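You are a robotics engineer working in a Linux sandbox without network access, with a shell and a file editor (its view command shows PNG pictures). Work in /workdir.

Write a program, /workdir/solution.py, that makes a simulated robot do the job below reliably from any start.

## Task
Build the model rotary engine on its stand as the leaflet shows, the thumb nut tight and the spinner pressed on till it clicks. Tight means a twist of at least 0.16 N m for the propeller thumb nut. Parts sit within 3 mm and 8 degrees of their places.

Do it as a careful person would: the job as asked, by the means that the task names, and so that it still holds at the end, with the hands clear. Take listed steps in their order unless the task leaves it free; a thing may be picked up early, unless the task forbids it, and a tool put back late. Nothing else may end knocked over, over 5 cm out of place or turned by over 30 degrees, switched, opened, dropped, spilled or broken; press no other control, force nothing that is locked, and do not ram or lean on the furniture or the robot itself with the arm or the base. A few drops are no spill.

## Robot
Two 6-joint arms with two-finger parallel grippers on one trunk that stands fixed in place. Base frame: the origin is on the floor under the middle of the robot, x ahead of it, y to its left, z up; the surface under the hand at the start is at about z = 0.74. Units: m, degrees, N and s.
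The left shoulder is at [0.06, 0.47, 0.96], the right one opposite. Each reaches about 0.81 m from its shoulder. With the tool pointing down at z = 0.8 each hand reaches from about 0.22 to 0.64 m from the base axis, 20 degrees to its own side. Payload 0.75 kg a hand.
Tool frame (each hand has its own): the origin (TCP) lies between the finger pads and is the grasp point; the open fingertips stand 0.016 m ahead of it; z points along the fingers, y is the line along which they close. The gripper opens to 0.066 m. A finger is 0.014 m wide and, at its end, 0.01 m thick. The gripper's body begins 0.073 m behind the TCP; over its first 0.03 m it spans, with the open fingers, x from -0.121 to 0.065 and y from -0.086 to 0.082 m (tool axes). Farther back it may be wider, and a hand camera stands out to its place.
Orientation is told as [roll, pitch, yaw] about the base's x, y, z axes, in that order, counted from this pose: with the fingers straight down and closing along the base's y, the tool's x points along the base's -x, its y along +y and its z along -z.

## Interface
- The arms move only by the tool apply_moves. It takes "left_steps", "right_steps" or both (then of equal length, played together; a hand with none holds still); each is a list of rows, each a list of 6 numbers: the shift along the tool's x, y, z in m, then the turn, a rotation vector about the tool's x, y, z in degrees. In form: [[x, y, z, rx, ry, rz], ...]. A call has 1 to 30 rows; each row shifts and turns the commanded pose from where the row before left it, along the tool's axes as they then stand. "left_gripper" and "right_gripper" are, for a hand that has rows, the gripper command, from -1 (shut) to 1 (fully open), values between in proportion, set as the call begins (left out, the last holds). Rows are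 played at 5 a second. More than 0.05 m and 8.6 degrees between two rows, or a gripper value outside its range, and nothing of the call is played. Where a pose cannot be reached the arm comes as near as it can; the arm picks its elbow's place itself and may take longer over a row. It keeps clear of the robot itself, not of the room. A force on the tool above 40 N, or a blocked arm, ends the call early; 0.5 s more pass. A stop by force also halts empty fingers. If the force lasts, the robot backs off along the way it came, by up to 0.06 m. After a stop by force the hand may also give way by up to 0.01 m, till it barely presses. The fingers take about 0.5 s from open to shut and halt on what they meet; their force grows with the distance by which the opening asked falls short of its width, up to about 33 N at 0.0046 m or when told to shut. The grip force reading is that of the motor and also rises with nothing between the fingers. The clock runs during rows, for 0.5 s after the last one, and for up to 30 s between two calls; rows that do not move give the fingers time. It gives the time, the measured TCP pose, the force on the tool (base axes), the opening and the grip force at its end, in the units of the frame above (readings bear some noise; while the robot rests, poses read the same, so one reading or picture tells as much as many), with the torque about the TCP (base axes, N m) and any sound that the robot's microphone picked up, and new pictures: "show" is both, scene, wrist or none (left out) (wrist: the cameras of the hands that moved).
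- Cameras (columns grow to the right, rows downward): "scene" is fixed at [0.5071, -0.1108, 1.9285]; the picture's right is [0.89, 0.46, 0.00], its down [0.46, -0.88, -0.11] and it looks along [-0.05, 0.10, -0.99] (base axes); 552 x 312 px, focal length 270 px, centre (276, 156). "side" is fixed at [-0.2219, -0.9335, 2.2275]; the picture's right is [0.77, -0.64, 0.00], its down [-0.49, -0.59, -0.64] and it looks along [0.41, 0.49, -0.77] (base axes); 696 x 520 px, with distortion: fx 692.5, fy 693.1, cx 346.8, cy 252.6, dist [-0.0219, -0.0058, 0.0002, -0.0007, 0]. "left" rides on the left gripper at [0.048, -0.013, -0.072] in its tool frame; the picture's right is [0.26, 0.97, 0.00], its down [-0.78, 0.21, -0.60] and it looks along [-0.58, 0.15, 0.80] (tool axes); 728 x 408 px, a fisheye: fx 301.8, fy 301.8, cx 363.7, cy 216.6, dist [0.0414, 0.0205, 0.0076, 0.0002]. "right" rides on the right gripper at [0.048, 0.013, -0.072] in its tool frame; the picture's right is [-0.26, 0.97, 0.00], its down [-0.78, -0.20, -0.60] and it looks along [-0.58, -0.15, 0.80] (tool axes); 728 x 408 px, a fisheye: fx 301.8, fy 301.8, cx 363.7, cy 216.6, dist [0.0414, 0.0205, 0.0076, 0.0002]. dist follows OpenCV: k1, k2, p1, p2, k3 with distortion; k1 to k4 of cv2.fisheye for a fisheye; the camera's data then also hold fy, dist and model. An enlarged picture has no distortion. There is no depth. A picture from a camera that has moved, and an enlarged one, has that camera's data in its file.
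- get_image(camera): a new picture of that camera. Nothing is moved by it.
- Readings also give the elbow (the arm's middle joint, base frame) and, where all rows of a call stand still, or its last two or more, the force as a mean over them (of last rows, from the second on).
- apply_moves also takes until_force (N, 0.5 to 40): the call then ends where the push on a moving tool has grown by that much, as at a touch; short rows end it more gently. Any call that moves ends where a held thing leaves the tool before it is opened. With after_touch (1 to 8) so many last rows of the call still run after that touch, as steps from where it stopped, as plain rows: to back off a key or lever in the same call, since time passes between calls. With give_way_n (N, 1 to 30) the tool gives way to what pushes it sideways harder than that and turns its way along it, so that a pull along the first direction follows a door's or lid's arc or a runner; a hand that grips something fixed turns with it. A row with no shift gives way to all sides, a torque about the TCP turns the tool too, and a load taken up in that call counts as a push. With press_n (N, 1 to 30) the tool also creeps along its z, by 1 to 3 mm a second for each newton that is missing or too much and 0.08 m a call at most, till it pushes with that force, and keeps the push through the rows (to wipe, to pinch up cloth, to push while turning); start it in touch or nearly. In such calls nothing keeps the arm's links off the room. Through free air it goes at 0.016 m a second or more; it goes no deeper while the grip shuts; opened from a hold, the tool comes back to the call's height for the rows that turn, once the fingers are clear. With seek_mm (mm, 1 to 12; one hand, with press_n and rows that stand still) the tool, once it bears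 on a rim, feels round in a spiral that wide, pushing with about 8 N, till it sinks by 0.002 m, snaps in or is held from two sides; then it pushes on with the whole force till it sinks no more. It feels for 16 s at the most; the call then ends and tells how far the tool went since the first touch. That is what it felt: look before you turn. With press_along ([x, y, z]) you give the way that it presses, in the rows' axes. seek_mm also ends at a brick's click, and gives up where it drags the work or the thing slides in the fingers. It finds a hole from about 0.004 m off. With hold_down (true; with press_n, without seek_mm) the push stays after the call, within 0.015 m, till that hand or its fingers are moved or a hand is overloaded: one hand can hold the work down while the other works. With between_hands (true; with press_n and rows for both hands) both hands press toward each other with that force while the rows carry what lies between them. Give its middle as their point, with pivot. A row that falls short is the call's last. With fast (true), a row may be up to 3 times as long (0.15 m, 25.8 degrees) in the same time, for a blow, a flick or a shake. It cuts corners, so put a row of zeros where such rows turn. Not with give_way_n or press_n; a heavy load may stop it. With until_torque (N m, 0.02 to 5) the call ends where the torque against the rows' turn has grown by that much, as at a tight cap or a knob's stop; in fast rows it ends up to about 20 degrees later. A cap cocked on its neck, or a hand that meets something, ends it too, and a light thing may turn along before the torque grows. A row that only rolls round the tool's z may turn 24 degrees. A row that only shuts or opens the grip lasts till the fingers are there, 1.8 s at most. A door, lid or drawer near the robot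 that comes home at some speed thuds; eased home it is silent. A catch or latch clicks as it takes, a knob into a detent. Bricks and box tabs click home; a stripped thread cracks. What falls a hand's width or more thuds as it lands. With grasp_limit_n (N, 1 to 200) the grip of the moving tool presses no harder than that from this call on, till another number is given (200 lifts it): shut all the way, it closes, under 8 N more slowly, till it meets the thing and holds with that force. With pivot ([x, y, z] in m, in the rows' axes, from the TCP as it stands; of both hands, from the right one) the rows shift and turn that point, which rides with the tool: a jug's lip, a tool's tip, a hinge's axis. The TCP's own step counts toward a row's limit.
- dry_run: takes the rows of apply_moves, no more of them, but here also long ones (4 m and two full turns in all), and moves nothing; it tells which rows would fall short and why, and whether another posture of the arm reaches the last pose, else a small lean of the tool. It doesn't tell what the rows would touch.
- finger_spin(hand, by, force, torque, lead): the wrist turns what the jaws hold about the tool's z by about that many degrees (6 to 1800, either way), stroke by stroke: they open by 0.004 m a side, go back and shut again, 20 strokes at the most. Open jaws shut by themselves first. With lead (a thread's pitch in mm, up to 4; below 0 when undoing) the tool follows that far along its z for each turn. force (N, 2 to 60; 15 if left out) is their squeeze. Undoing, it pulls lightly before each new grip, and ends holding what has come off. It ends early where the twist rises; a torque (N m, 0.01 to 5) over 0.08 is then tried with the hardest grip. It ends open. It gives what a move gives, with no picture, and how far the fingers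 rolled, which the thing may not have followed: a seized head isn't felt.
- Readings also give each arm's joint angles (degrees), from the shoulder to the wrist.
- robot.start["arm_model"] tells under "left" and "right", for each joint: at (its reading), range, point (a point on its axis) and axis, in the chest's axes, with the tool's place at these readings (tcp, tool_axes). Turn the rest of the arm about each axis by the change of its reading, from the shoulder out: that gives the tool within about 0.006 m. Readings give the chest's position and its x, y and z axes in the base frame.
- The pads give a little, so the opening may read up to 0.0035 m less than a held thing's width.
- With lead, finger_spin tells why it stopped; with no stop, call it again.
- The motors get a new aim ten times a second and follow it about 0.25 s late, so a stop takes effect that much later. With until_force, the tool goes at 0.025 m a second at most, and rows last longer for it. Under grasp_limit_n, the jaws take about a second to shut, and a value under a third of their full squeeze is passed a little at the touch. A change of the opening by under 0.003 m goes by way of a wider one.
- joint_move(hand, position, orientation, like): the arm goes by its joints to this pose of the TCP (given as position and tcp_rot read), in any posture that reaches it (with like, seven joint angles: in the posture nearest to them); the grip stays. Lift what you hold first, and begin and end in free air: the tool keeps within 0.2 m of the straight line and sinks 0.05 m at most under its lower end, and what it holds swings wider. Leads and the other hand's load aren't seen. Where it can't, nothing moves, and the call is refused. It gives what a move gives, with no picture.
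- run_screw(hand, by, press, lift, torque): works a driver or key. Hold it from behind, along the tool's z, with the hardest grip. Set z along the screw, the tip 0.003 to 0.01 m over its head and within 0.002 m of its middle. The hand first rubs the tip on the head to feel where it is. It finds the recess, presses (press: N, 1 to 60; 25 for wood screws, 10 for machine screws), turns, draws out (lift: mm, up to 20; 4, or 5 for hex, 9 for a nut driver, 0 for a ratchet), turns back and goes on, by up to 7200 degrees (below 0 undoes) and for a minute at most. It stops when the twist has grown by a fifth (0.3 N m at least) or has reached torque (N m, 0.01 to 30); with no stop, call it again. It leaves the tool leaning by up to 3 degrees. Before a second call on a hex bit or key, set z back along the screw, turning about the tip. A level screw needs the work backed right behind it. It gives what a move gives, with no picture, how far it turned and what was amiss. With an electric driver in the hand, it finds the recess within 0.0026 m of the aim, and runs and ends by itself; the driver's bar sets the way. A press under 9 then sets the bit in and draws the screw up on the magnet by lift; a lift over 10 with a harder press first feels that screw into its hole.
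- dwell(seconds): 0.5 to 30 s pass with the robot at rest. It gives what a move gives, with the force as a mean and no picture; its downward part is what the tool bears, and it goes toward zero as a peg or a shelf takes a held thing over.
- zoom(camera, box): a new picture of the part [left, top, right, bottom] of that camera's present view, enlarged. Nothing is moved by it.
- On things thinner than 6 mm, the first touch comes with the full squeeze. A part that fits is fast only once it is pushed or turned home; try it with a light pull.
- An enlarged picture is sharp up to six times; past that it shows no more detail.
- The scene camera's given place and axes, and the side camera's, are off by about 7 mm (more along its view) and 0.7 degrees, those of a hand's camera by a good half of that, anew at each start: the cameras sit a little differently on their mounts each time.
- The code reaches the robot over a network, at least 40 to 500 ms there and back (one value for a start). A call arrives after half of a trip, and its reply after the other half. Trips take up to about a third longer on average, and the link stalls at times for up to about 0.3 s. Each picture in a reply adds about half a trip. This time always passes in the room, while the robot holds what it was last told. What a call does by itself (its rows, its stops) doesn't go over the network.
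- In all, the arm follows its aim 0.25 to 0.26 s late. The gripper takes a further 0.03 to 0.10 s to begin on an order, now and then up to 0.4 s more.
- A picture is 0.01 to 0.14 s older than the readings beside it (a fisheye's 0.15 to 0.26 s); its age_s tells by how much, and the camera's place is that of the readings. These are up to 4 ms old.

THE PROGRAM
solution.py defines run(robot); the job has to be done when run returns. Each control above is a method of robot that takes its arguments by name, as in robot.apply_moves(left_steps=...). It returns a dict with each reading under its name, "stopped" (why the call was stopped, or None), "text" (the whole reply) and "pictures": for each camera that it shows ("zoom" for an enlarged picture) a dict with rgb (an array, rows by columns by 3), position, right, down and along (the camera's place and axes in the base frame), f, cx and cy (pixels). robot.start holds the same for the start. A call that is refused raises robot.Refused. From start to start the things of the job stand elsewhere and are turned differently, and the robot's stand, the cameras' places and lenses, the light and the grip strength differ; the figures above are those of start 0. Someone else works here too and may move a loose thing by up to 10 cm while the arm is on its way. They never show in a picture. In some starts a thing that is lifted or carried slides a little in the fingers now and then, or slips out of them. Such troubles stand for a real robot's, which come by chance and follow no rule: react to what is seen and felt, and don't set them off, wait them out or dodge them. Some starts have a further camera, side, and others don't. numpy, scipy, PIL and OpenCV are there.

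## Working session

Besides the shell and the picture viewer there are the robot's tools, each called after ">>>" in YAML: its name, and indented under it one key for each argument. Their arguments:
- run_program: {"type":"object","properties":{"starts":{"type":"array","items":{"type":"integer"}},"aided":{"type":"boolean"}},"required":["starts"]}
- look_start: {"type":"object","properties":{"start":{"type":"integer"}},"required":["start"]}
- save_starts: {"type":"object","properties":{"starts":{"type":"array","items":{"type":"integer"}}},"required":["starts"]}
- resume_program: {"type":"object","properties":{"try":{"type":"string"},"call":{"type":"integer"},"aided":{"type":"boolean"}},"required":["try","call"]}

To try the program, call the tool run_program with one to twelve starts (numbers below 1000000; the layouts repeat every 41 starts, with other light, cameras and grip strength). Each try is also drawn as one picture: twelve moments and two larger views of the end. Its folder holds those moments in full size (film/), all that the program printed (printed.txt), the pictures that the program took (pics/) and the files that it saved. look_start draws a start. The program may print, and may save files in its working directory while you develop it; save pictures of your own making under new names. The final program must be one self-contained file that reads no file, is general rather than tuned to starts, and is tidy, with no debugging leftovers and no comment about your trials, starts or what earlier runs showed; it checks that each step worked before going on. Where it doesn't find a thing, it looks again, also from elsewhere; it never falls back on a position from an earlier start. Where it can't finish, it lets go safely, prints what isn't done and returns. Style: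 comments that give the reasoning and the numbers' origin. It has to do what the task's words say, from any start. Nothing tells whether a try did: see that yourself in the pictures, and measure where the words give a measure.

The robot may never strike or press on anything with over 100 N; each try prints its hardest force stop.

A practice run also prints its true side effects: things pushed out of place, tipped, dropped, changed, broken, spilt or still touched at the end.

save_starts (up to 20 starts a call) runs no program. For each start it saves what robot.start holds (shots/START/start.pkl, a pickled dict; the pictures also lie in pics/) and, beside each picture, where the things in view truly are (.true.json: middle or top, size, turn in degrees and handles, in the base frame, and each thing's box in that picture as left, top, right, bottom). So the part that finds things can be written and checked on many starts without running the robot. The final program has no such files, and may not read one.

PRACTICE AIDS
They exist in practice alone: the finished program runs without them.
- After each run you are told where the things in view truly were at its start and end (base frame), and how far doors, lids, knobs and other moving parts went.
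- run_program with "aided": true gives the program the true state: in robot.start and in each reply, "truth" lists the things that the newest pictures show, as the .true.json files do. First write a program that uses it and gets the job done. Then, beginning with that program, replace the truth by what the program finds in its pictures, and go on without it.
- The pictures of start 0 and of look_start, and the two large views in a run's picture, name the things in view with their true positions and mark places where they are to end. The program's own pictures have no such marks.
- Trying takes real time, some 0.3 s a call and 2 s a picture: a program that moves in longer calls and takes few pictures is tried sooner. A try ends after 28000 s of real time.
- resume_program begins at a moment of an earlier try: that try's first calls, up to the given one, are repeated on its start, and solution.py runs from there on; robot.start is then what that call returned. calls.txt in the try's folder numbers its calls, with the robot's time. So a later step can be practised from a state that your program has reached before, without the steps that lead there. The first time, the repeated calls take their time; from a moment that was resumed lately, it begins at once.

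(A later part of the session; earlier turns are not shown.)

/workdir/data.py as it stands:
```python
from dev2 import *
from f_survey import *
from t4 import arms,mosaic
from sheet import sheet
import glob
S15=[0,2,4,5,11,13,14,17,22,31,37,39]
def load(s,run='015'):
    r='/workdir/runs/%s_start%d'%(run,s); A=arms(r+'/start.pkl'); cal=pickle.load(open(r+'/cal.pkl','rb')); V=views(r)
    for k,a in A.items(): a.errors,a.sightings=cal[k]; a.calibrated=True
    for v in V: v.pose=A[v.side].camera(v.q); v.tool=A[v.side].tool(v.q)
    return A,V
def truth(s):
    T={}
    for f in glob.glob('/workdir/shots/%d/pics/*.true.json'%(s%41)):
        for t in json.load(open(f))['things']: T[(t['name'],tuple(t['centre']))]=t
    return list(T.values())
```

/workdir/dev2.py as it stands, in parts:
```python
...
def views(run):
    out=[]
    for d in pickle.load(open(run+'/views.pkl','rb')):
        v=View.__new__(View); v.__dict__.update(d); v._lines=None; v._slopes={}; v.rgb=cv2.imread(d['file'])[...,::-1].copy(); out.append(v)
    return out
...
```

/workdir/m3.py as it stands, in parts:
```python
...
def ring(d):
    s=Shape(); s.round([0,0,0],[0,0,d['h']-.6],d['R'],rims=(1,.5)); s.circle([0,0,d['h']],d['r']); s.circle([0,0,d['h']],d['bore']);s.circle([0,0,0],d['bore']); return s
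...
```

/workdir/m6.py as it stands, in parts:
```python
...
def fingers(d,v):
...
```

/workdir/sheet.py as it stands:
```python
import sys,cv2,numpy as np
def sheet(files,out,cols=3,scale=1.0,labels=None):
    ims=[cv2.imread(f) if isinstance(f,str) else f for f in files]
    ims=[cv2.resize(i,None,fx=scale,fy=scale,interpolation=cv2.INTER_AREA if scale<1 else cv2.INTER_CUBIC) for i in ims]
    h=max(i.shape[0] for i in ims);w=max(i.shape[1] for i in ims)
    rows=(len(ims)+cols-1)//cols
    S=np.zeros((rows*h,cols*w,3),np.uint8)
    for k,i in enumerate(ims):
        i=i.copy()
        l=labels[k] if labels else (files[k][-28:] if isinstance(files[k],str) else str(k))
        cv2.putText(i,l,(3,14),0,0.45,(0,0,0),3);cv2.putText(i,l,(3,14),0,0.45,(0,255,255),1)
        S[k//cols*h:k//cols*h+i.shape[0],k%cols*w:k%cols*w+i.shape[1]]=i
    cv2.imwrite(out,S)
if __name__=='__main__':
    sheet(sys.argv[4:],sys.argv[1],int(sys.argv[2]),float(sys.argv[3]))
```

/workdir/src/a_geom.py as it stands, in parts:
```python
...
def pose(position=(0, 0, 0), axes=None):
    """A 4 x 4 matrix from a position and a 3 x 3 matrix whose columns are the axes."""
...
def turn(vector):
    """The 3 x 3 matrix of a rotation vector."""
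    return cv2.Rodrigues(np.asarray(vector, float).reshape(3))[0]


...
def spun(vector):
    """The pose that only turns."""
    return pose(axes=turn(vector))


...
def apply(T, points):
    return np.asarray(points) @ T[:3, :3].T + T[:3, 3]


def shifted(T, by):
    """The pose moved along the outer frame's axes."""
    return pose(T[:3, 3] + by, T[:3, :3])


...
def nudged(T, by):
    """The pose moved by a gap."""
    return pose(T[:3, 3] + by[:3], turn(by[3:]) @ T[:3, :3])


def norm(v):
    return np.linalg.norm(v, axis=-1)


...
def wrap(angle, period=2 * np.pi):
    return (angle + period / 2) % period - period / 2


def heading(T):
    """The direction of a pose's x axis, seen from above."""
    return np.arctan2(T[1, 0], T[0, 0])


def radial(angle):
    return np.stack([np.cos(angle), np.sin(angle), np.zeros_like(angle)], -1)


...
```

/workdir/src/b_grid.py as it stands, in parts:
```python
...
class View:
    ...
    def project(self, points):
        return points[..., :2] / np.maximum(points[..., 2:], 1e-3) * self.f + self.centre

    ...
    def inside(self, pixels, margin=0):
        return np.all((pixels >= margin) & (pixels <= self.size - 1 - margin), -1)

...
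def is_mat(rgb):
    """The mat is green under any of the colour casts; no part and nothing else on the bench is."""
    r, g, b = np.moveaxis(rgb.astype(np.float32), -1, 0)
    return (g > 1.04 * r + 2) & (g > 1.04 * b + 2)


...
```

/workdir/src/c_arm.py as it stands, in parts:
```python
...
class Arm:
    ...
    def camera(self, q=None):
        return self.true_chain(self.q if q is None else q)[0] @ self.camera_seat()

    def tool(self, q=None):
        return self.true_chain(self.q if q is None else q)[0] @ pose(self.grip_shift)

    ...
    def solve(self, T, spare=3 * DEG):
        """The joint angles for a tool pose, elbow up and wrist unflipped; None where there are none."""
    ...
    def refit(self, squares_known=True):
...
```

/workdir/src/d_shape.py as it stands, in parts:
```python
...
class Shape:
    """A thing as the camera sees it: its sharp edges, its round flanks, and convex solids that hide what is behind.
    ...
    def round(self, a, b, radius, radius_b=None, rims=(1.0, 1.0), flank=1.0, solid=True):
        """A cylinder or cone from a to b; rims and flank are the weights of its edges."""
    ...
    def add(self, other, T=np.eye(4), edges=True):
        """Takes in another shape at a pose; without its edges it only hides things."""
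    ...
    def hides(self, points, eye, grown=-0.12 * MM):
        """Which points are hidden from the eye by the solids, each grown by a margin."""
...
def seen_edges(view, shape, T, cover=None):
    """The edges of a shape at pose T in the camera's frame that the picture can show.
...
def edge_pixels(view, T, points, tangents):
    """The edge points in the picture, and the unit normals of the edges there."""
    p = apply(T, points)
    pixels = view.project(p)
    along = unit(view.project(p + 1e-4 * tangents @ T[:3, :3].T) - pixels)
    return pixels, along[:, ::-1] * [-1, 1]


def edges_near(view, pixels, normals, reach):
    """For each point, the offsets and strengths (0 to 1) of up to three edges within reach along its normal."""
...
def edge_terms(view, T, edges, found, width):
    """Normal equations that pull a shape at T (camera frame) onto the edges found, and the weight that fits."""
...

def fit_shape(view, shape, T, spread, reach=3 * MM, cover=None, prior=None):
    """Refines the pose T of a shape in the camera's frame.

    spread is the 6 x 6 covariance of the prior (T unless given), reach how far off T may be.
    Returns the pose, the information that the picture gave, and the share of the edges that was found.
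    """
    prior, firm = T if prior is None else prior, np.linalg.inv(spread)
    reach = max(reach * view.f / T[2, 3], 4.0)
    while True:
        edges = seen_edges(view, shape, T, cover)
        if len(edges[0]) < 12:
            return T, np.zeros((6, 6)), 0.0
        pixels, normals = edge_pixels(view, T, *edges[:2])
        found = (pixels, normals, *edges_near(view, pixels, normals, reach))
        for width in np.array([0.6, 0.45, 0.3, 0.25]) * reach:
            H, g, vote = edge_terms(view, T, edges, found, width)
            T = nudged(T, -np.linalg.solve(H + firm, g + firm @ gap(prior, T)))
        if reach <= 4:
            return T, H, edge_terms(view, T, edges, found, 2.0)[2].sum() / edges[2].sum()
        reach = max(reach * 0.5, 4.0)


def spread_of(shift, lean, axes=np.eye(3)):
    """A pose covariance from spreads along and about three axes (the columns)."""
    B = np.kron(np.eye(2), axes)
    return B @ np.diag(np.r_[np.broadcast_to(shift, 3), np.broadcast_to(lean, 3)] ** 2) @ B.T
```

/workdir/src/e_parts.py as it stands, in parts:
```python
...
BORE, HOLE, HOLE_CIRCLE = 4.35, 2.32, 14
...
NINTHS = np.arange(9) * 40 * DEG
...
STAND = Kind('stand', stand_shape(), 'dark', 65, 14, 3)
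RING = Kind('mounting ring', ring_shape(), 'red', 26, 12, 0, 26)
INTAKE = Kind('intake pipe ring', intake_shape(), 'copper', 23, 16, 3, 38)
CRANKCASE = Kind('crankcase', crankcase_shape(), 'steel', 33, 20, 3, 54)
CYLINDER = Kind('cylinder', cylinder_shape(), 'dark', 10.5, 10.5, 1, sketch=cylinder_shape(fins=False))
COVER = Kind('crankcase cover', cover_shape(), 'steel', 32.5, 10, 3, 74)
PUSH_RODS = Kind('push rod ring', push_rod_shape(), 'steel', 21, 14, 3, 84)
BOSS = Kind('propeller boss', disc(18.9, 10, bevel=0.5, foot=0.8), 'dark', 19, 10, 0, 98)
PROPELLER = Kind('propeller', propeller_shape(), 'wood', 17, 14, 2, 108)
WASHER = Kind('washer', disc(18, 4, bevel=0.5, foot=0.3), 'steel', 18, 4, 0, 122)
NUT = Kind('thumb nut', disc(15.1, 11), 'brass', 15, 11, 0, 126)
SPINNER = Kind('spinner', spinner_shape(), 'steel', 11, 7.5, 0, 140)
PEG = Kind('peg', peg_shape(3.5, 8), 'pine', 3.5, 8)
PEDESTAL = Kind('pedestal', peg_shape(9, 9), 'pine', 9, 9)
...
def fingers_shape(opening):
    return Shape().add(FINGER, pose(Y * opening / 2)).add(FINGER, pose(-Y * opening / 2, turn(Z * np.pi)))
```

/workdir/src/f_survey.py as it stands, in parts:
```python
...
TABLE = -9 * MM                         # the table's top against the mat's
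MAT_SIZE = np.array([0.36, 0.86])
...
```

```bash
cd /workdir && python3 - <<'EOF'
s=open('src/d_shape.py').read()
i=s.index('def fit_shape'); j=s.index('def spread_of')
s=s[:i]+'''def fit_shape(view, shape, T, spread, reach=3 * MM, cover=None, prior=None):
    """Refines the pose T of a shape in the camera's frame.

    spread is the 6 x 6 covariance of the prior (T unless given), reach how far off T may be.
    Returns the pose, the information that the picture gave, and the share of the edges that was found.
    """
    prior, firm = T if prior is None else prior, np.linalg.inv(spread)
    pixel = norm(T[:3, 3]) / view.f
    least = max(4.0, 0.6 * MM / pixel)
    reach = max(reach / pixel, least)
    while True:
        edges = seen_edges(view, shape, T, cover)
        if len(edges[0]) < 12:
            return T, np.zeros((6, 6)), 0.0
        pixels, normals = edge_pixels(view, T, *edges[:2])
        found = (pixels, normals, *edges_near(view, pixels, normals, reach))
        for width in np.array([0.6, 0.45, 0.3, 0.25]) * reach:
            H, g, vote = edge_terms(view, T, edges, found, width)
            T = nudged(T, -np.linalg.solve(H + firm, g + firm @ gap(prior, T)))
        if reach <= least:
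            return T, H, edge_terms(view, T, edges, found, least / 2)[2].sum() / edges[2].sum()
        reach = max(reach * 0.5, least)


def share_seen(view, shape, T, width=1 * MM, cover=None):
    """The share of a shape's edges that the picture shows within about this width, without any fitting."""
    edges = seen_edges(view, shape, T, cover)
    if len(edges[0]) < 12:
        return 0.0
    pixels, normals = edge_pixels(view, T, *edges[:2])
    width = max(width * view.f / norm(T[:3, 3]), 2.0)
    offsets, strengths = edges_near(view, pixels, normals, 2 * width)
    return (strengths / (1 + (offsets / width) ** 2) ** 2).max(1) @ edges[2] / edges[2].sum()


'''+s[j:]
open('src/d_shape.py','w').write(s)
EOF
cat > src/g_find.py <<'EOF'
from f_survey import *

# ---------------------------------------------------------------- finding things in pictures

# Colours against the mat's in the same picture, which takes out the light and the camera's cast:
# log(red / green), log(blue / green), their spreads, and the range of log(green).
COLOURS = {'steel': (0.28, 0.21, 0.10, 0.10, 0.15, 1.5), 'dark': (0.28, 0.20, 0.10, 0.10, -3, -0.2),
           'red': (1.0, 0.09, 0.22, 0.12, -1.2, 0.3), 'copper': (0.85, -0.36, 0.18, 0.2, -0.9, 0.5),
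           'wood': (0.65, 0.02, 0.16, 0.10, -0.8, 0.15), 'brass': (0.42, -0.7, 0.15, 0.3, -0.4, 1.0),
           'pine': (0.52, -0.25, 0.10, 0.14, -0.2, 0.8)}
MAT_COLOUR = np.array([100.0, 128.0, 101.0])       # for a picture with no mat in it
VIEW_ERROR = spread_of(0.3 * MM, 0.3 * DEG)        # what a single picture gets wrong, however sharp it is


def likeness(view, rgb, colour):
    """How well pixels of a view match a named colour, from 0 to 1. Polished metal may glare white."""
    if not hasattr(view, 'mat_colour'):
        pixels = view.rgb[::4, ::4].reshape(-1, 3)
        green = pixels[is_mat(pixels)]
        view.mat_colour = np.median(green, 0) if len(green) > 500 else MAT_COLOUR
    tone = np.log((rgb + 4.0) / (view.mat_colour + 4))
    u, v, du, dv, low, high = COLOURS[colour]
    light = tone[..., 1]
    match = np.exp(-0.5 * (((tone[..., 0] - light - u) / du) ** 2 + ((tone[..., 2] - light - v) / dv) ** 2
                           + ((light - np.clip(light, low, high)) / 0.15) ** 2))
    return np.maximum(match, 0.6 * (rgb[..., :2].min(-1) > 240)) if colour in ('steel', 'brass') else match


def own_fingers(view):
    """The fingers in the camera's frame."""
    if not hasattr(view, 'fingers'):
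        view.fingers = Shape().add(fingers_shape(view.opening), inv(view.pose) @ view.tool, edges=False)
    return view.fingers


def shows(view, points):
    """Which points are in the picture and clear of the fingers."""
    p = apply(inv(view.pose), points)
    return view.inside(view.project(p), 2) & (p[:, 2] > 0.02) & ~own_fingers(view).hides(p, np.zeros(3), 2 * MM)


def colours_at(view, points):
    pixels = np.clip(view.project(apply(inv(view.pose), points)), 0, view.size - 1).astype(int)
    return view.rgb[pixels[:, 1], pixels[:, 0]]


class Thing:
    """A thing's pose in the mat's frame, with its covariance."""

    def __init__(self, kind, T, spread):
        self.kind, self.pose, self.spread = kind, T, spread
        self.share = 0.0

    @property
    def middle(self):
        return apply(self.pose, [28 * MM, 0, 0] if self.kind is CYLINDER else Z * self.kind.height / 2)

    @property
    def tilt(self):
        return np.arccos(np.clip(self.pose[2, 2], -1, 1))

    def cloud(self):
        return apply(self.pose, self.kind.cloud)

    def measure(self, view, reach=3 * MM, others=(), shape=None):
        """Takes in one picture, as a Kalman filter does. Returns the share of the edges found."""
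        to_camera, cover = inv(view.pose), Shape().add(own_fingers(view))
        for other in others:
            cover.add(other.kind.sketch, to_camera @ other.pose, edges=False)
        B, prior = np.kron(np.eye(2), to_camera[:3, :3]), self.spread + VIEW_ERROR
        T, H, share = fit_shape(view, shape or self.kind.sketch, to_camera @ self.pose, B @ prior @ B.T, reach, cover)
        gain = self.spread @ np.linalg.inv(prior)
        learnt = prior - np.linalg.inv(np.linalg.inv(prior) + B.T @ H @ B)
        self.pose = nudged(self.pose, gain @ gap(self.pose, view.pose @ T))
        self.spread = self.spread - gain @ learnt @ gain.T
        return share

    def seen(self, views, T=None, width=1 * MM):
        T = self.pose if T is None else T
        return np.mean([share_seen(view, self.kind.sketch, inv(view.pose) @ T, width, own_fingers(view)) for view in views])

    def fit(self, views, reach=4 * MM):
        """Fits to several pictures, coarsely and then finely, and notes how much of the thing they show."""
        spread = self.spread
        for step in (reach, reach / 2):
            self.spread = spread
            for view in views:
                self.measure(view, step)
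        self.share = self.seen(views, width=0.8 * MM)
        return self

    def colour_match(self, views):
        kind = self.kind
        if kind is CYLINDER:
            points = apply(self.pose, np.outer(np.arange(12, 48), X) * MM)
        else:
            radius = {RING: 0.8, SPINNER: 0.35, PEG: 0.3}.get(kind, 0.6) * kind.radius
            points = apply(self.pose, radius * radial(np.arange(36) * 10 * DEG) + Z * kind.height)
        return np.mean([np.percentile(likeness(view, colours_at(view, points), kind.colour), 65) for view in views])


class Plan:
    """A view flattened onto a level plane, a millimetre to the pixel, for sliding templates over."""

    HEIGHT = 10 * MM

    def __init__(self, view, low, high):
        self.view = view
        rays = view.rays(view.size * [[0, 0], [0, 1], [1, 0], [1, 1]]) @ view.pose[:3, :3].T
        corners = view.pose[:2, 3] + rays[:, :2] * (view.pose[2, 3] - self.HEIGHT) / np.maximum(-rays[:, 2:], 0.4)
        self.origin = np.maximum(corners.min(0), low)
        count = np.maximum((np.minimum(corners.max(0), high) - self.origin) / MM, 8).astype(int)
        points = np.stack(np.broadcast_arrays(*np.ix_(*map(np.arange, count)), 0), -1) * MM + [*self.origin, self.HEIGHT]
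        coarse = points[::4, ::4]
        valid = shows(view, coarse.reshape(-1, 3)).reshape(coarse.shape[:2]).astype(np.float32)
        self.valid = cv2.erode(cv2.resize(valid, tuple(count[::-1])), np.ones((5, 5), np.uint8))
        blur = max(0.4 * view.f * MM / view.pose[2, 3], 0.5)
        self.rgb = cv2.remap(cv2.GaussianBlur(view.rgb, (0, 0), blur),
                             view.project(apply(inv(view.pose), points)).astype(np.float32), None, cv2.INTER_LINEAR)
        light = np.log(self.rgb.astype(np.float32) + 20)
        gx, gy = (cv2.Sobel(light, -1, i, 1 - i, scale=1 / 8) for i in (0, 1))
        power = (gx ** 2 + gy ** 2).sum(2) + 0.08 ** 2
        # Edges by twice their direction, so that dark on light and light on dark agree.
        self.edges = [part.sum(2) / power * self.valid for part in (gx ** 2 - gy ** 2, 2 * gx * gy)]
        self._colours = {}

    def mean(self, field, kernel):
        return cv2.filter2D(field, -1, (kernel / np.abs(kernel).sum()).astype(np.float32), borderType=cv2.BORDER_CONSTANT)

    def colour(self, name):
        if name not in self._colours:
            self._colours[name] = likeness(self.view, self.rgb, name).astype(np.float32) * self.valid
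        return self._colours[name]

    def round_score(self, kind):
        radius = kind.radius / MM
        x, y = np.mgrid[(slice(-int(radius) - 8, int(radius) + 9),) * 2]
        r, angle = np.hypot(x, y), 2 * np.arctan2(y, x)

        def circle(at):
            band = np.exp(-0.5 * ((r - at) / (0.5 + 0.02 * at)) ** 2)
            return 2 / np.pi * sum(self.mean(e, band * wave(angle)) for e, wave in zip(self.edges, (np.cos, np.sin)))

        inner = {RING: 16.4, SPINNER: 0, STAND: 0, PEG: 0, PEDESTAL: 0}.get(kind, BORE)
        face, colour = (r > inner + bool(inner)) & (r < radius * (0.6 if kind is SPINNER else 0.9)), self.colour(kind.colour)
        score = self.mean(colour, face * 1.0) - 0.7 * self.mean(colour, ((r > radius + 3) & (r < radius + 8)) * 1.0)
        return 0.4 * score + (0.4 * circle(radius) + 0.2 * circle(inner) if inner else 0.6 * circle(radius))

    def cylinder_score(self):
        """The best score over all directions, and that direction."""
        x, y = np.mgrid[-38:39, -38:39]
        angles, scores = np.arange(0, 180, 10) * DEG, []
        for angle in angles:
            along, across = np.abs(x * np.cos(angle) + y * np.sin(angle)), np.abs(y * np.cos(angle) - x * np.sin(angle))
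            scores.append(sum(weight * self.mean(self.colour('dark'), 1.0 * mask) for weight, mask in (
                (1, (along < 25) & (across < 9)), (-1, (along < 25) & (across > 12) & (across < 17)),
                (-0.4, (along > 29) & (along < 34) & (across < 9)))))
        return np.max(scores, 0), angles[np.argmax(scores, 0)]

    def peaks(self, kind, least):
        """Likely places of a kind, each as its score, the place of its top's middle, and a direction."""
        score, angle = self.cylinder_score() if kind is CYLINDER else (self.round_score(kind), None)
        eye, found = self.view.pose[:3, 3], []
        for i, j in zip(*np.nonzero((score > least) & (score >= cv2.dilate(score, np.ones((15, 15), np.uint8))))):
            ray = np.r_[self.origin + np.array([i, j]) * MM, self.HEIGHT] - eye
            found.append((score[i, j], eye, ray, 0 if angle is None else angle[i, j]))
        return found


ROLLS = np.radians([0, 45, -45, 90, -90, 122, -122])     # how a cylinder can lie: on a flat, or on its post
RESTING = spread_of([3 * MM, 3 * MM, 0.4 * MM], [0.4 * DEG, 0.4 * DEG, 5 * DEG])
LEANING = spread_of([4 * MM, 4 * MM, 5 * MM], [9 * DEG, 9 * DEG, 5 * DEG])


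def best_turn(thing, views, angles, axis=Z, width=1.2 * MM):
    """Turns a thing about one of its axes by the angle at which the pictures show most of it."""
    thing.pose = max((thing.pose @ spun(axis * angle) for angle in angles), key=lambda T: thing.seen(views, T, width))


def identify(kind, views, eye, ray, angle, floors):
    """The best fit of a kind that lies along a ray, either resting level on one of the floors or leaning."""
    tries = []
    for floor in floors:
        top = eye + ray * (floor + kind.height - eye[2]) / ray[2]
        if kind is CYLINDER:
            for way in (angle, angle + np.pi):
                thing = Thing(kind, pose(top - 27 * MM * radial(way), turn(Z * way)), RESTING)
                tries.append(thing.fit(views[:2]))
        else:
            thing = Thing(kind, pose(top - Z * kind.height), RESTING)
            if kind.fold:
                best_turn(thing, views[:2], np.arange(0, 360 / kind.fold, 3) * DEG, width=2 * MM)
            tries.append(thing.fit(views))
    best = max(tries, key=lambda thing: thing.share)
    if kind.fold == 3 and kind is not STAND:        # spokes and slots come every 40 degrees, the holes every 120
        best_turn(best, views, NINTHS[:3])
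    if kind is CYLINDER:
        best_turn(best, views, ROLLS, X)
    best = Thing(kind, best.pose, RESTING).fit(views, 2 * MM)
    if kind in (STAND, PEG, PEDESTAL):
        return best
    leaning = [Thing(kind, best.pose, LEANING).fit(views, 6 * MM)]
    if max(best.share, leaning[0].share) < 0.5:
        for way in (X, -X, Y, -Y):
            T = pose(best.middle) @ spun(best.pose[:3, :3] @ way * 16 * DEG) @ pose(-best.middle) @ best.pose
            leaning.append(Thing(kind, T, LEANING).fit(views, 4 * MM))
    leaning = max(leaning, key=lambda thing: thing.share)
    return leaning if leaning.share > best.share + 0.05 else best


def best_views(views, point, radius, count=3):
    """The views that show most of a round patch, the steepest and nearest first."""
    rim = point + radius * radial(np.arange(12) * 30 * DEG)
    shares = [shows(view, rim).mean() for view in views]
    ranked = sorted(zip(shares, views), key=lambda s: -s[0] + norm(s[1].pose[:3, 3] - point))
    return [view for share, view in ranked if share > 0.8 * max(shares) > 0][:count]
EOF
cat > t6.py <<'EOF'
from data import *
from g_find import *
import time,sys
KINDS=[STAND,RING,INTAKE,CRANKCASE,COVER,PUSH_RODS,BOSS,PROPELLER,WASHER,NUT,SPINNER,CYLINDER,PEDESTAL,PEG]
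for s in map(int,sys.argv[1:]):
    A,V=load(s); V=[v for v in V if v.tag=='survey']; mid=V[0].mid; t0=time.time()
    for side in ('right','left'):
        W=[v for v in V if v.side==side]; plans=[Plan(v,mid[:2]-[.24,.52],mid[:2]+[.24,.52]) for v in W]
        for k in KINDS:
            pk=sorted((p for pl in plans for p in pl.peaks(k,0.2)),key=lambda p:-p[0]); done=[]; out=[]
            for sc,eye,ray,ang in pk:
                p=eye+ray
                if any(norm(p-d)<0.015 for d in done): continue
                done.append(p)
                if len(done)>(10 if k in(CYLINDER,PEG) else 2): break
                vs=best_views(W,p,k.radius)
                if not vs: continue
                fl=[0]+[TABLE]*bool(np.any(np.abs(p-mid)[:2]>MAT_SIZE/2-0.02))+[0.009]*(k in(PROPELLER,WASHER,NUT))
                t=identify(k,vs,eye,ray,ang,fl); out.append('%.2f/%.2f/%.2f'%(sc,t.share,t.colour_match(vs))+('(t%d z%d)'%(t.tilt/DEG,t.pose[2,3]/MM) if t.share>0.4 and k is not PEG else ''))
            print(s,side[0],k.name[:12],*out,'%.1fs'%(time.time()-t0)); t0=time.time()
EOF
python3 t6.py 39
```

```text
39 r stand 0.66/0.74/0.97(t0 z0) 1.3s
39 r mounting rin 0.89/0.87/0.98(t0 z0) 0.8s
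39 r intake pipe  0.76/0.78/0.95(t0 z0) 0.31/0.15/0.23 4.3s
39 r crankcase 0.54/0.28/0.60 0.50/0.75/0.95(t0 z0) 1.7s
39 r crankcase co 0.55/0.63/0.60(t0 z0) 0.49/0.48/0.95(t4 z12) 1.5s
39 r push rod rin 0.80/0.91/0.92(t0 z0) 0.44/0.34/0.91 3.4s
39 r propeller bo 0.83/0.87/0.95(t9 z-2) 0.36/0.14/0.50 0.9s
39 r propeller 0.76/0.54/0.46(t0 z8) 0.40/0.36/0.00 3.6s
39 r washer 0.51/0.30/0.95 0.47/0.78/0.04(t0 z9) 0.8s
39 r thumb nut 0.77/0.75/0.65(t0 z5) 0.39/0.53/0.01(t0 z10) 1.0s
39 r spinner 0.67/0.52/0.82(t8 z1) 0.53/0.34/0.60 1.0s
39 r cylinder 0.77/0.72/0.91(t0 z13) 0.74/0.60/0.93(t4 z16) 0.68/0.50/0.67(t11 z16) 0.61/0.16/0.98 0.51/0.12/0.96 0.49/0.21/0.99 0.46/0.11/0.50 0.45/0.22/0.50 0.45/0.17/0.94 0.45/0.16/0.96 11.0s
39 r pedestal 0.89/0.69/0.95(t0 z0) 0.46/0.38/0.00 0.5s
39 r peg 0.82/0.62/0.82 0.76/0.54/0.58 0.69/0.49/0.22 0.63/0.45/0.97 0.58/0.41/0.00 0.58/0.46/0.00 0.57/0.20/0.00 0.57/0.35/0.00 0.56/0.23/0.00 0.55/0.68/0.94 0.8s
39 l stand 0.64/0.74/0.95(t0 z0) 1.6s
39 l mounting rin 0.84/0.84/0.86(t0 z0) 0.7s
39 l intake pipe  0.76/0.76/0.88(t0 z0) 0.30/0.60/0.00(t0 z0) 4.2s
39 l crankcase 0.60/0.22/0.82 0.49/0.79/0.96(t0 z0) 1.7s
39 l crankcase co 0.60/0.67/0.81(t0 z0) 0.49/0.42/0.96(t0 z0) 1.2s
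39 l push rod rin 0.59/0.75/0.82(t0 z0) 0.42/0.16/0.93 2.2s
39 l propeller bo 0.39/0.12/0.50 0.36/0.19/0.96 1.4s
39 l propeller 0.48/0.83/0.44(t14 z3) 0.29/0.52/0.00(t0 z-16) 2.0s
39 l washer 0.47/0.46/0.83(t0 z0) 0.40/0.21/0.94 1.0s
39 l thumb nut 0.36/0.52/0.00(t10 z7) 0.25/0.53/0.01(t13 z15) 0.9s
39 l spinner 0.65/0.45/0.95(t13 z-10) 0.47/0.38/0.94 0.6s
39 l cylinder 0.84/0.50/0.79(t14 z0) 0.83/0.43/0.89(t0 z10) 0.82/0.59/0.94(t0 z10) 0.79/0.57/0.94(t0 z11) 0.77/0.60/0.65(t0 z10) 0.75/0.45/0.95(t0 z1) 0.74/0.35/0.66 0.71/0.35/0.68 0.68/0.62/0.52(t0 z10) 0.48/0.11/0.83 10.6s
39 l pedestal 0.90/0.63/0.93(t0 z0) 0.36/0.60/0.00(t0 z-9) 0.5s
39 l peg 0.88/0.53/0.89 0.66/0.25/0.55 0.58/0.18/0.00 0.58/0.29/0.00 0.57/0.45/0.00 0.53/0.38/0.00 0.51/0.60/0.52 0.51/0.39/0.00 0.50/0.60/0.50 0.50/0.35/0.95 0.7s
```

```bash
cd /workdir && sed -i "s/'wood': (0.65, 0.02, 0.16, 0.10, -0.8, 0.15)/'wood': (0.65, 0.03, 0.22, 0.10, -0.8, 0.35)/" src/g_find.py && cat > src/h_bench.py <<'EOF'
from g_find import *

# ---------------------------------------------------------------- what lies on the bench

# The most telling kinds come first, so that what they explain is not taken for something else.
KIT = {STAND: 1, RING: 1, INTAKE: 1, PROPELLER: 1, PUSH_RODS: 1, CRANKCASE: 1, COVER: 1, BOSS: 1, CYLINDER: 9,
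       NUT: 1, WASHER: 1, SPINNER: 1, PEDESTAL: 3, PEG: 12}


class Bench:
    """The mat, the leaflet behind it, and the things found."""

    def __init__(self, middle):
        self.middle = middle
        self.things = []

    def on_mat(self, point, margin=0.0):
        return np.all(np.abs(point - self.middle)[..., :2] < MAT_SIZE / 2 - margin, -1)

    def all(self, kind):
        return [thing for thing in self.things if thing.kind is kind]

    def plans(self, views):
        """Parts lie on the mat or just beside it; what lies farther off belongs to other work."""
        edge = MAT_SIZE / 2 + [0.07, 0.09]
        return [Plan(view, self.middle[:2] - edge, self.middle[:2] + edge) for view in views]

    def explained(self, point, kind):
        """Whether a thing already found lies at this place."""
        for thing in self.things:
            local = apply(inv(thing.pose), point)
            if thing.kind is CYLINDER:
                if norm(local[:2] - [np.clip(local[0], 0, 55 * MM), 0]) < 13 * MM or norm(point - thing.middle) < 15 * MM:
                    return True
            elif thing.kind not in (PEG, PEDESTAL) or kind in (PEG, PEDESTAL):
                if norm((point - thing.middle)[:2]) < thing.kind.radius + min(kind.radius, 10 * MM) / 2:
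                    return True
        return False

    def search(self, views, kinds=KIT):
        """Adds what the views show of the kinds that are not complete yet. Returns the things added."""
        plans, added = self.plans(views), []
        for kind in kinds:
            wanted = KIT[kind] - len(self.all(kind))
            if wanted <= 0:
                continue
            fits, tried = [], []
            for score, eye, ray, angle in sorted((p for plan in plans for p in plan.peaks(kind, 0.25)), key=lambda p: -p[0]):
                point = eye + ray
                if self.explained(point, kind) or any(norm(point - p) < max(kind.radius, 16 * MM) for p in tried):
                    continue
                tried.append(point)
                chosen = best_views(views, point, 30 * MM if kind is CYLINDER else kind.radius)
                floors = [0] + [TABLE] * (not self.on_mat(point, 10 * MM)) + [9 * MM] * (kind in (PROPELLER, WASHER, NUT))
                if chosen:
                    thing = identify(kind, chosen, eye, ray, angle, floors)
                    fits.append((thing.share * min(1, 0.1 + 1.3 * thing.colour_match(chosen)), thing))
                if sum(merit > 0.55 for merit, _ in fits) >= wanted or len(tried) >= wanted + 4:
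                    break
            for merit, thing in sorted(fits, key=lambda fit: -fit[0]):
                if merit > 0.3 and len(self.all(kind)) < KIT[kind] and not self.explained(thing.middle, kind):
                    thing.merit = merit
                    self.things.append(thing)
                    added.append(thing)
        return added
EOF
cat >> data.py <<'EOF'
def tie(A,V):
    from h_bench import Bench,STAND
    p={}
    for side in A:
        b=Bench(V[0].mid); b.search([v for v in V if v.side==side and v.tag=='survey'],[STAND]); p[side]=b.things[0].pose[:3,3]
    d=p['right']-p['left']; sq=np.round(d/GRID)*GRID*[1,1,0]; a=A['left']
    a.sightings=[(q,shifted(C,sq),S) for q,C,S in a.sightings]; a.errors[6:9]+=sq; a.refit(); a.refit()
    for v in V: v.pose=A[v.side].camera(v.q); v.tool=A[v.side].tool(v.q); v.__dict__.pop('fingers',None)
    return d-sq
NAMES={'mounting ring':'mounting ring','intake pipe ring':'intake pipe ring','crankcase':'crankcase','finned cylinder':'cylinder','crankcase cover':'crankcase cover','push rod ring':'push rod ring','propeller boss':'propeller boss','wooden propeller':'propeller'}
EOF
cat > t6.py <<'EOF'
from data import *
from h_bench import *
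import time,sys
for s in map(int,sys.argv[1:]):
    A,V=load(s); t0=time.time(); d=tie(A,V); V=[v for v in V if v.tag=='survey']; b=Bench(V[0].mid); b.search(V); dt=time.time()-t0
    pickle.dump([(t.kind.name,t.pose,t.spread,t.merit) for t in b.things],open('v/things%d.pkl'%s,'wb'))
    Tt=truth(s); ring=[t for t in Tt if t['name']=='mounting ring'][0]; off=b.all(RING)[0].middle-ring['centre']; o=[]
    for t in Tt:
        c=np.array(t['centre'])+off; cs=[x for x in b.things if x.kind.name==NAMES[t['name']]]
        cen=lambda x:apply(x.pose,[0.027,0,0.0036]) if x.kind is CYLINDER else x.middle
        x=min(cs,key=lambda x:norm(cen(x)-c)) if cs else None
        if x is None or norm(cen(x)-c)>0.015: o.append('MISS %s t%d'%(t['name'],t['tilt'])); continue
        e=(cen(x)-c)/MM; dy=wrap(heading(x.pose)-t['yaw']*DEG,2*np.pi/x.kind.fold)/DEG if x.kind.fold else 0
        if norm(e[:2])>2 or abs(e[2])>2.5 or abs(dy)>3 or abs(x.tilt/DEG-t['tilt'])>4: o.append('%s %s yaw%d t%d/%d m%.2f'%(t['name'][:14],e.round(),dy,x.tilt/DEG,t['tilt'],x.merit))
    print(s,'%.0fs'%dt,'tie',d/MM,'minmerit %.2f'%min(t.merit for t in b.things if t.kind not in(PEG,PEDESTAL)),' '.join('%s:%s'%(k.name[:4],','.join('%.2f/z%d/t%d'%(t.merit,t.pose[2,3]/MM,t.tilt/DEG) for t in b.all(k))) for k in(NUT,WASHER,SPINNER)),len(b.all(PEDESTAL)),len(b.all(PEG)),'\n   ',o)
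EOF
(python3 t6.py 0 2 4 5 11 13 > v/o1.txt 2>&1 & OMP_NUM_THREADS=1 python3 t6.py 14 17 22 31 37 39 > v/o2.txt 2>&1; wait); cat v/o1.txt v/o2.txt
```

```text
0 51s tie [0.22 0.25 0.12] minmerit 0.31 thum:0.31/z-2/t5 wash:0.86/z8/t0 spin:0.36/z-6/t18 0 4 
    ['intake pipe ri [ 1. -2.  1.] yaw0 t0/0 m0.73', 'finned cylinde [2. 1. 0.] yaw0 t0/0 m0.36', 'MISS finned cylinder t0', 'finned cylinde [-2.  4.  0.] yaw177 t44/0 m0.35', 'finned cylinde [ 2.  5. -5.] yaw-177 t122/0 m0.34', 'MISS finned cylinder t0', 'push rod ring [ 2. -1.  0.] yaw0 t5/7 m0.75', 'propeller boss [-1.  1.  5.] yaw0 t0/16 m0.64']
2 44s tie [ 0.23  0.21 -0.15] minmerit 0.32 thum:0.67/z5/t0 wash:0.88/z8/t0 spin:0.57/z-8/t7 1 4 
    ['intake pipe ri [-1. -2.  0.] yaw0 t0/0 m0.73', 'finned cylinde [ 3. -4.  5.] yaw0 t45/122 m0.57', 'MISS finned cylinder t0', 'finned cylinde [-1.  4.  1.] yaw178 t0/0 m0.34', 'finned cylinde [-1.  5.  1.] yaw179 t0/0 m0.32', 'finned cylinde [ 3. -1.  1.] yaw-178 t0/0 m0.35', 'push rod ring [-2.  1.  0.] yaw0 t0/0 m0.83']
4 47s tie [-0.12  0.4   0.21] minmerit 0.30 thum:0.68/z1/t0 wash:0.89/z0/t0 spin:0.61/z-4/t14 1 5 
    ['intake pipe ri [ 1. -2.  0.] yaw0 t9/9 m0.69', 'finned cylinde [-2.  2.  1.] yaw0 t0/0 m0.31', 'finned cylinde [ 1. -0.  3.] yaw0 t2/0 m0.55', 'finned cylinde [ 5.  1. -0.] yaw0 t0/0 m0.30', 'finned cylinde [ 4. -8. -1.] yaw-2 t93/13 m0.41', 'push rod ring [1. 2. 1.] yaw0 t0/0 m0.84']
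5 76s tie [0.19 0.27 0.41] minmerit 0.32 thum:0.49/z1/t0 wash:0.78/z8/t0 spin:0.49/z0/t0 1 2 
    ['intake pipe ri [ 1. -2.  1.] yaw0 t0/0 m0.70', 'finned cylinde [ 4.  2. -5.] yaw-177 t109/0 m0.36', 'finned cylinde [ 3. -2.  0.] yaw0 t0/0 m0.35', 'finned cylinde [ 4. -2. -3.] yaw179 t90/0 m0.33', 'finned cylinde [ 4. -1. -0.] yaw0 t0/0 m0.32', 'MISS finned cylinder t0', 'wooden propell [-6.  0. -7.] yaw-4 t0/31 m0.46']
11 49s tie [0.11 0.57 0.43] minmerit 0.40 thum:0.65/z0/t0 wash:0.89/z8/t0 spin:0.54/z-5/t6 1 5 
    ['MISS finned cylinder t0', 'MISS finned cylinder t0', 'MISS finned cylinder t0', 'finned cylinde [2. 0. 3.] yaw1 t13/0 m0.40']
13 57s tie [-0.01  0.26 -0.1 ] minmerit 0.31 thum:0.89/z0/t0 wash:0.89/z0/t0 spin:0.38/z-2/t13 1 6 
    ['finned cylinde [-1.  3.  1.] yaw179 t0/0 m0.32', 'finned cylinde [-3. -4.  5.] yaw0 t0/90 m0.53', 'finned cylinde [2. 6. 0.] yaw-179 t0/0 m0.33', 'finned cylinde [ 1. -4.  1.] yaw0 t0/0 m0.37', 'finned cylinde [1. 4. 1.] yaw-179 t0/0 m0.31']
14 51s tie [0.38 0.11 0.28] minmerit 0.30 thum:0.62/z0/t0 wash:0.89/z0/t0 spin:0.45/z0/t0 0 5 
    ['finned cylinde [ 3. -1.  0.] yaw0 t0/0 m0.30', 'finned cylinde [-2. -2.  2.] yaw0 t0/45 m0.58', 'finned cylinde [-2.  2.  0.] yaw0 t0/0 m0.38', 'finned cylinde [ 3. -2. -5.] yaw179 t122/0 m0.40', 'finned cylinde [ 4. -2.  1.] yaw0 t0/0 m0.35', 'finned cylinde [-0.  4.  1.] yaw-179 t0/0 m0.34']
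17 48s tie [-0.23  0.32 -0.05] minmerit 0.37 thum:0.62/z1/t0 wash:0.86/z8/t0 spin:0.51/z-3/t18 1 3 
    ['intake pipe ri [-2.  0.  0.] yaw0 t0/0 m0.70', 'MISS finned cylinder t0', 'finned cylinde [-3.  3. -5.] yaw179 t122/0 m0.37', 'push rod ring [2. 2. 1.] yaw0 t0/0 m0.81']
22 53s tie [ 0.05 -0.18  0.19] minmerit 0.35 thum:0.69/z0/t0 wash:0.83/z9/t0 spin:0.66/z-7/t6 1 4 
    ['intake pipe ri [-2.  1.  0.] yaw0 t0/0 m0.76', 'finned cylinde [1. 8. 0.] yaw0 t0/0 m0.35', 'MISS finned cylinder t0', 'MISS wooden propeller t16']
31 67s tie [-0.13  0.41  0.26] minmerit 0.31 thum:0.75/z1/t0 wash:0.88/z8/t0 spin:0.44/z3/t12 1 3 
    ['intake pipe ri [-2. -1.  0.] yaw0 t0/0 m0.68', 'finned cylinde [-3.  3. -4.] yaw-6 t90/0 m0.31', 'finned cylinde [ 3.  6. -5.] yaw178 t122/0 m0.33', 'MISS finned cylinder t0', 'finned cylinde [-1.  4.  0.] yaw0 t0/0 m0.39', 'push rod ring [-0.  2.  0.] yaw0 t0/0 m0.88', 'propeller boss [-1.  2.  3.] yaw0 t0/21 m0.54']
37 47s tie [-0.04  0.28  0.34] minmerit 0.34 thum:0.92/z-15/t12 wash:0.84/z8/t0 spin:0.45/z0/t0 0 2 
    ['MISS finned cylinder t0', 'finned cylinde [ 2.  1. -4.] yaw4 t0/17 m0.34', 'MISS finned cylinder t0', 'finned cylinde [2. 2. 1.] yaw0 t0/0 m0.34', 'finned cylinde [0. 4. 0.] yaw179 t0/0 m0.38']
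39 64s tie [ 0.38 -0.22  0.36] minmerit 0.34 thum:0.71/z5/t0 wash:0.36/z2/t13 spin:0.37/z-14/t15 1 1 
    ['intake pipe ri [ 1. -2.  0.] yaw0 t0/0 m0.76', 'finned cylinde [-0.  2. -3.] yaw0 t2/0 m0.51', 'finned cylinde [-0.  4. -4.] yaw-178 t122/0 m0.42', 'finned cylinde [-0.  3.  1.] yaw0 t0/0 m0.43', 'finned cylinde [ 1. -3.  1.] yaw178 t0/0 m0.34', 'propeller boss [ 0. -1. -2.] yaw0 t9/0 m0.87', 'wooden propell [-1.  0.  1.] yaw-1 t0/15 m0.41']
```

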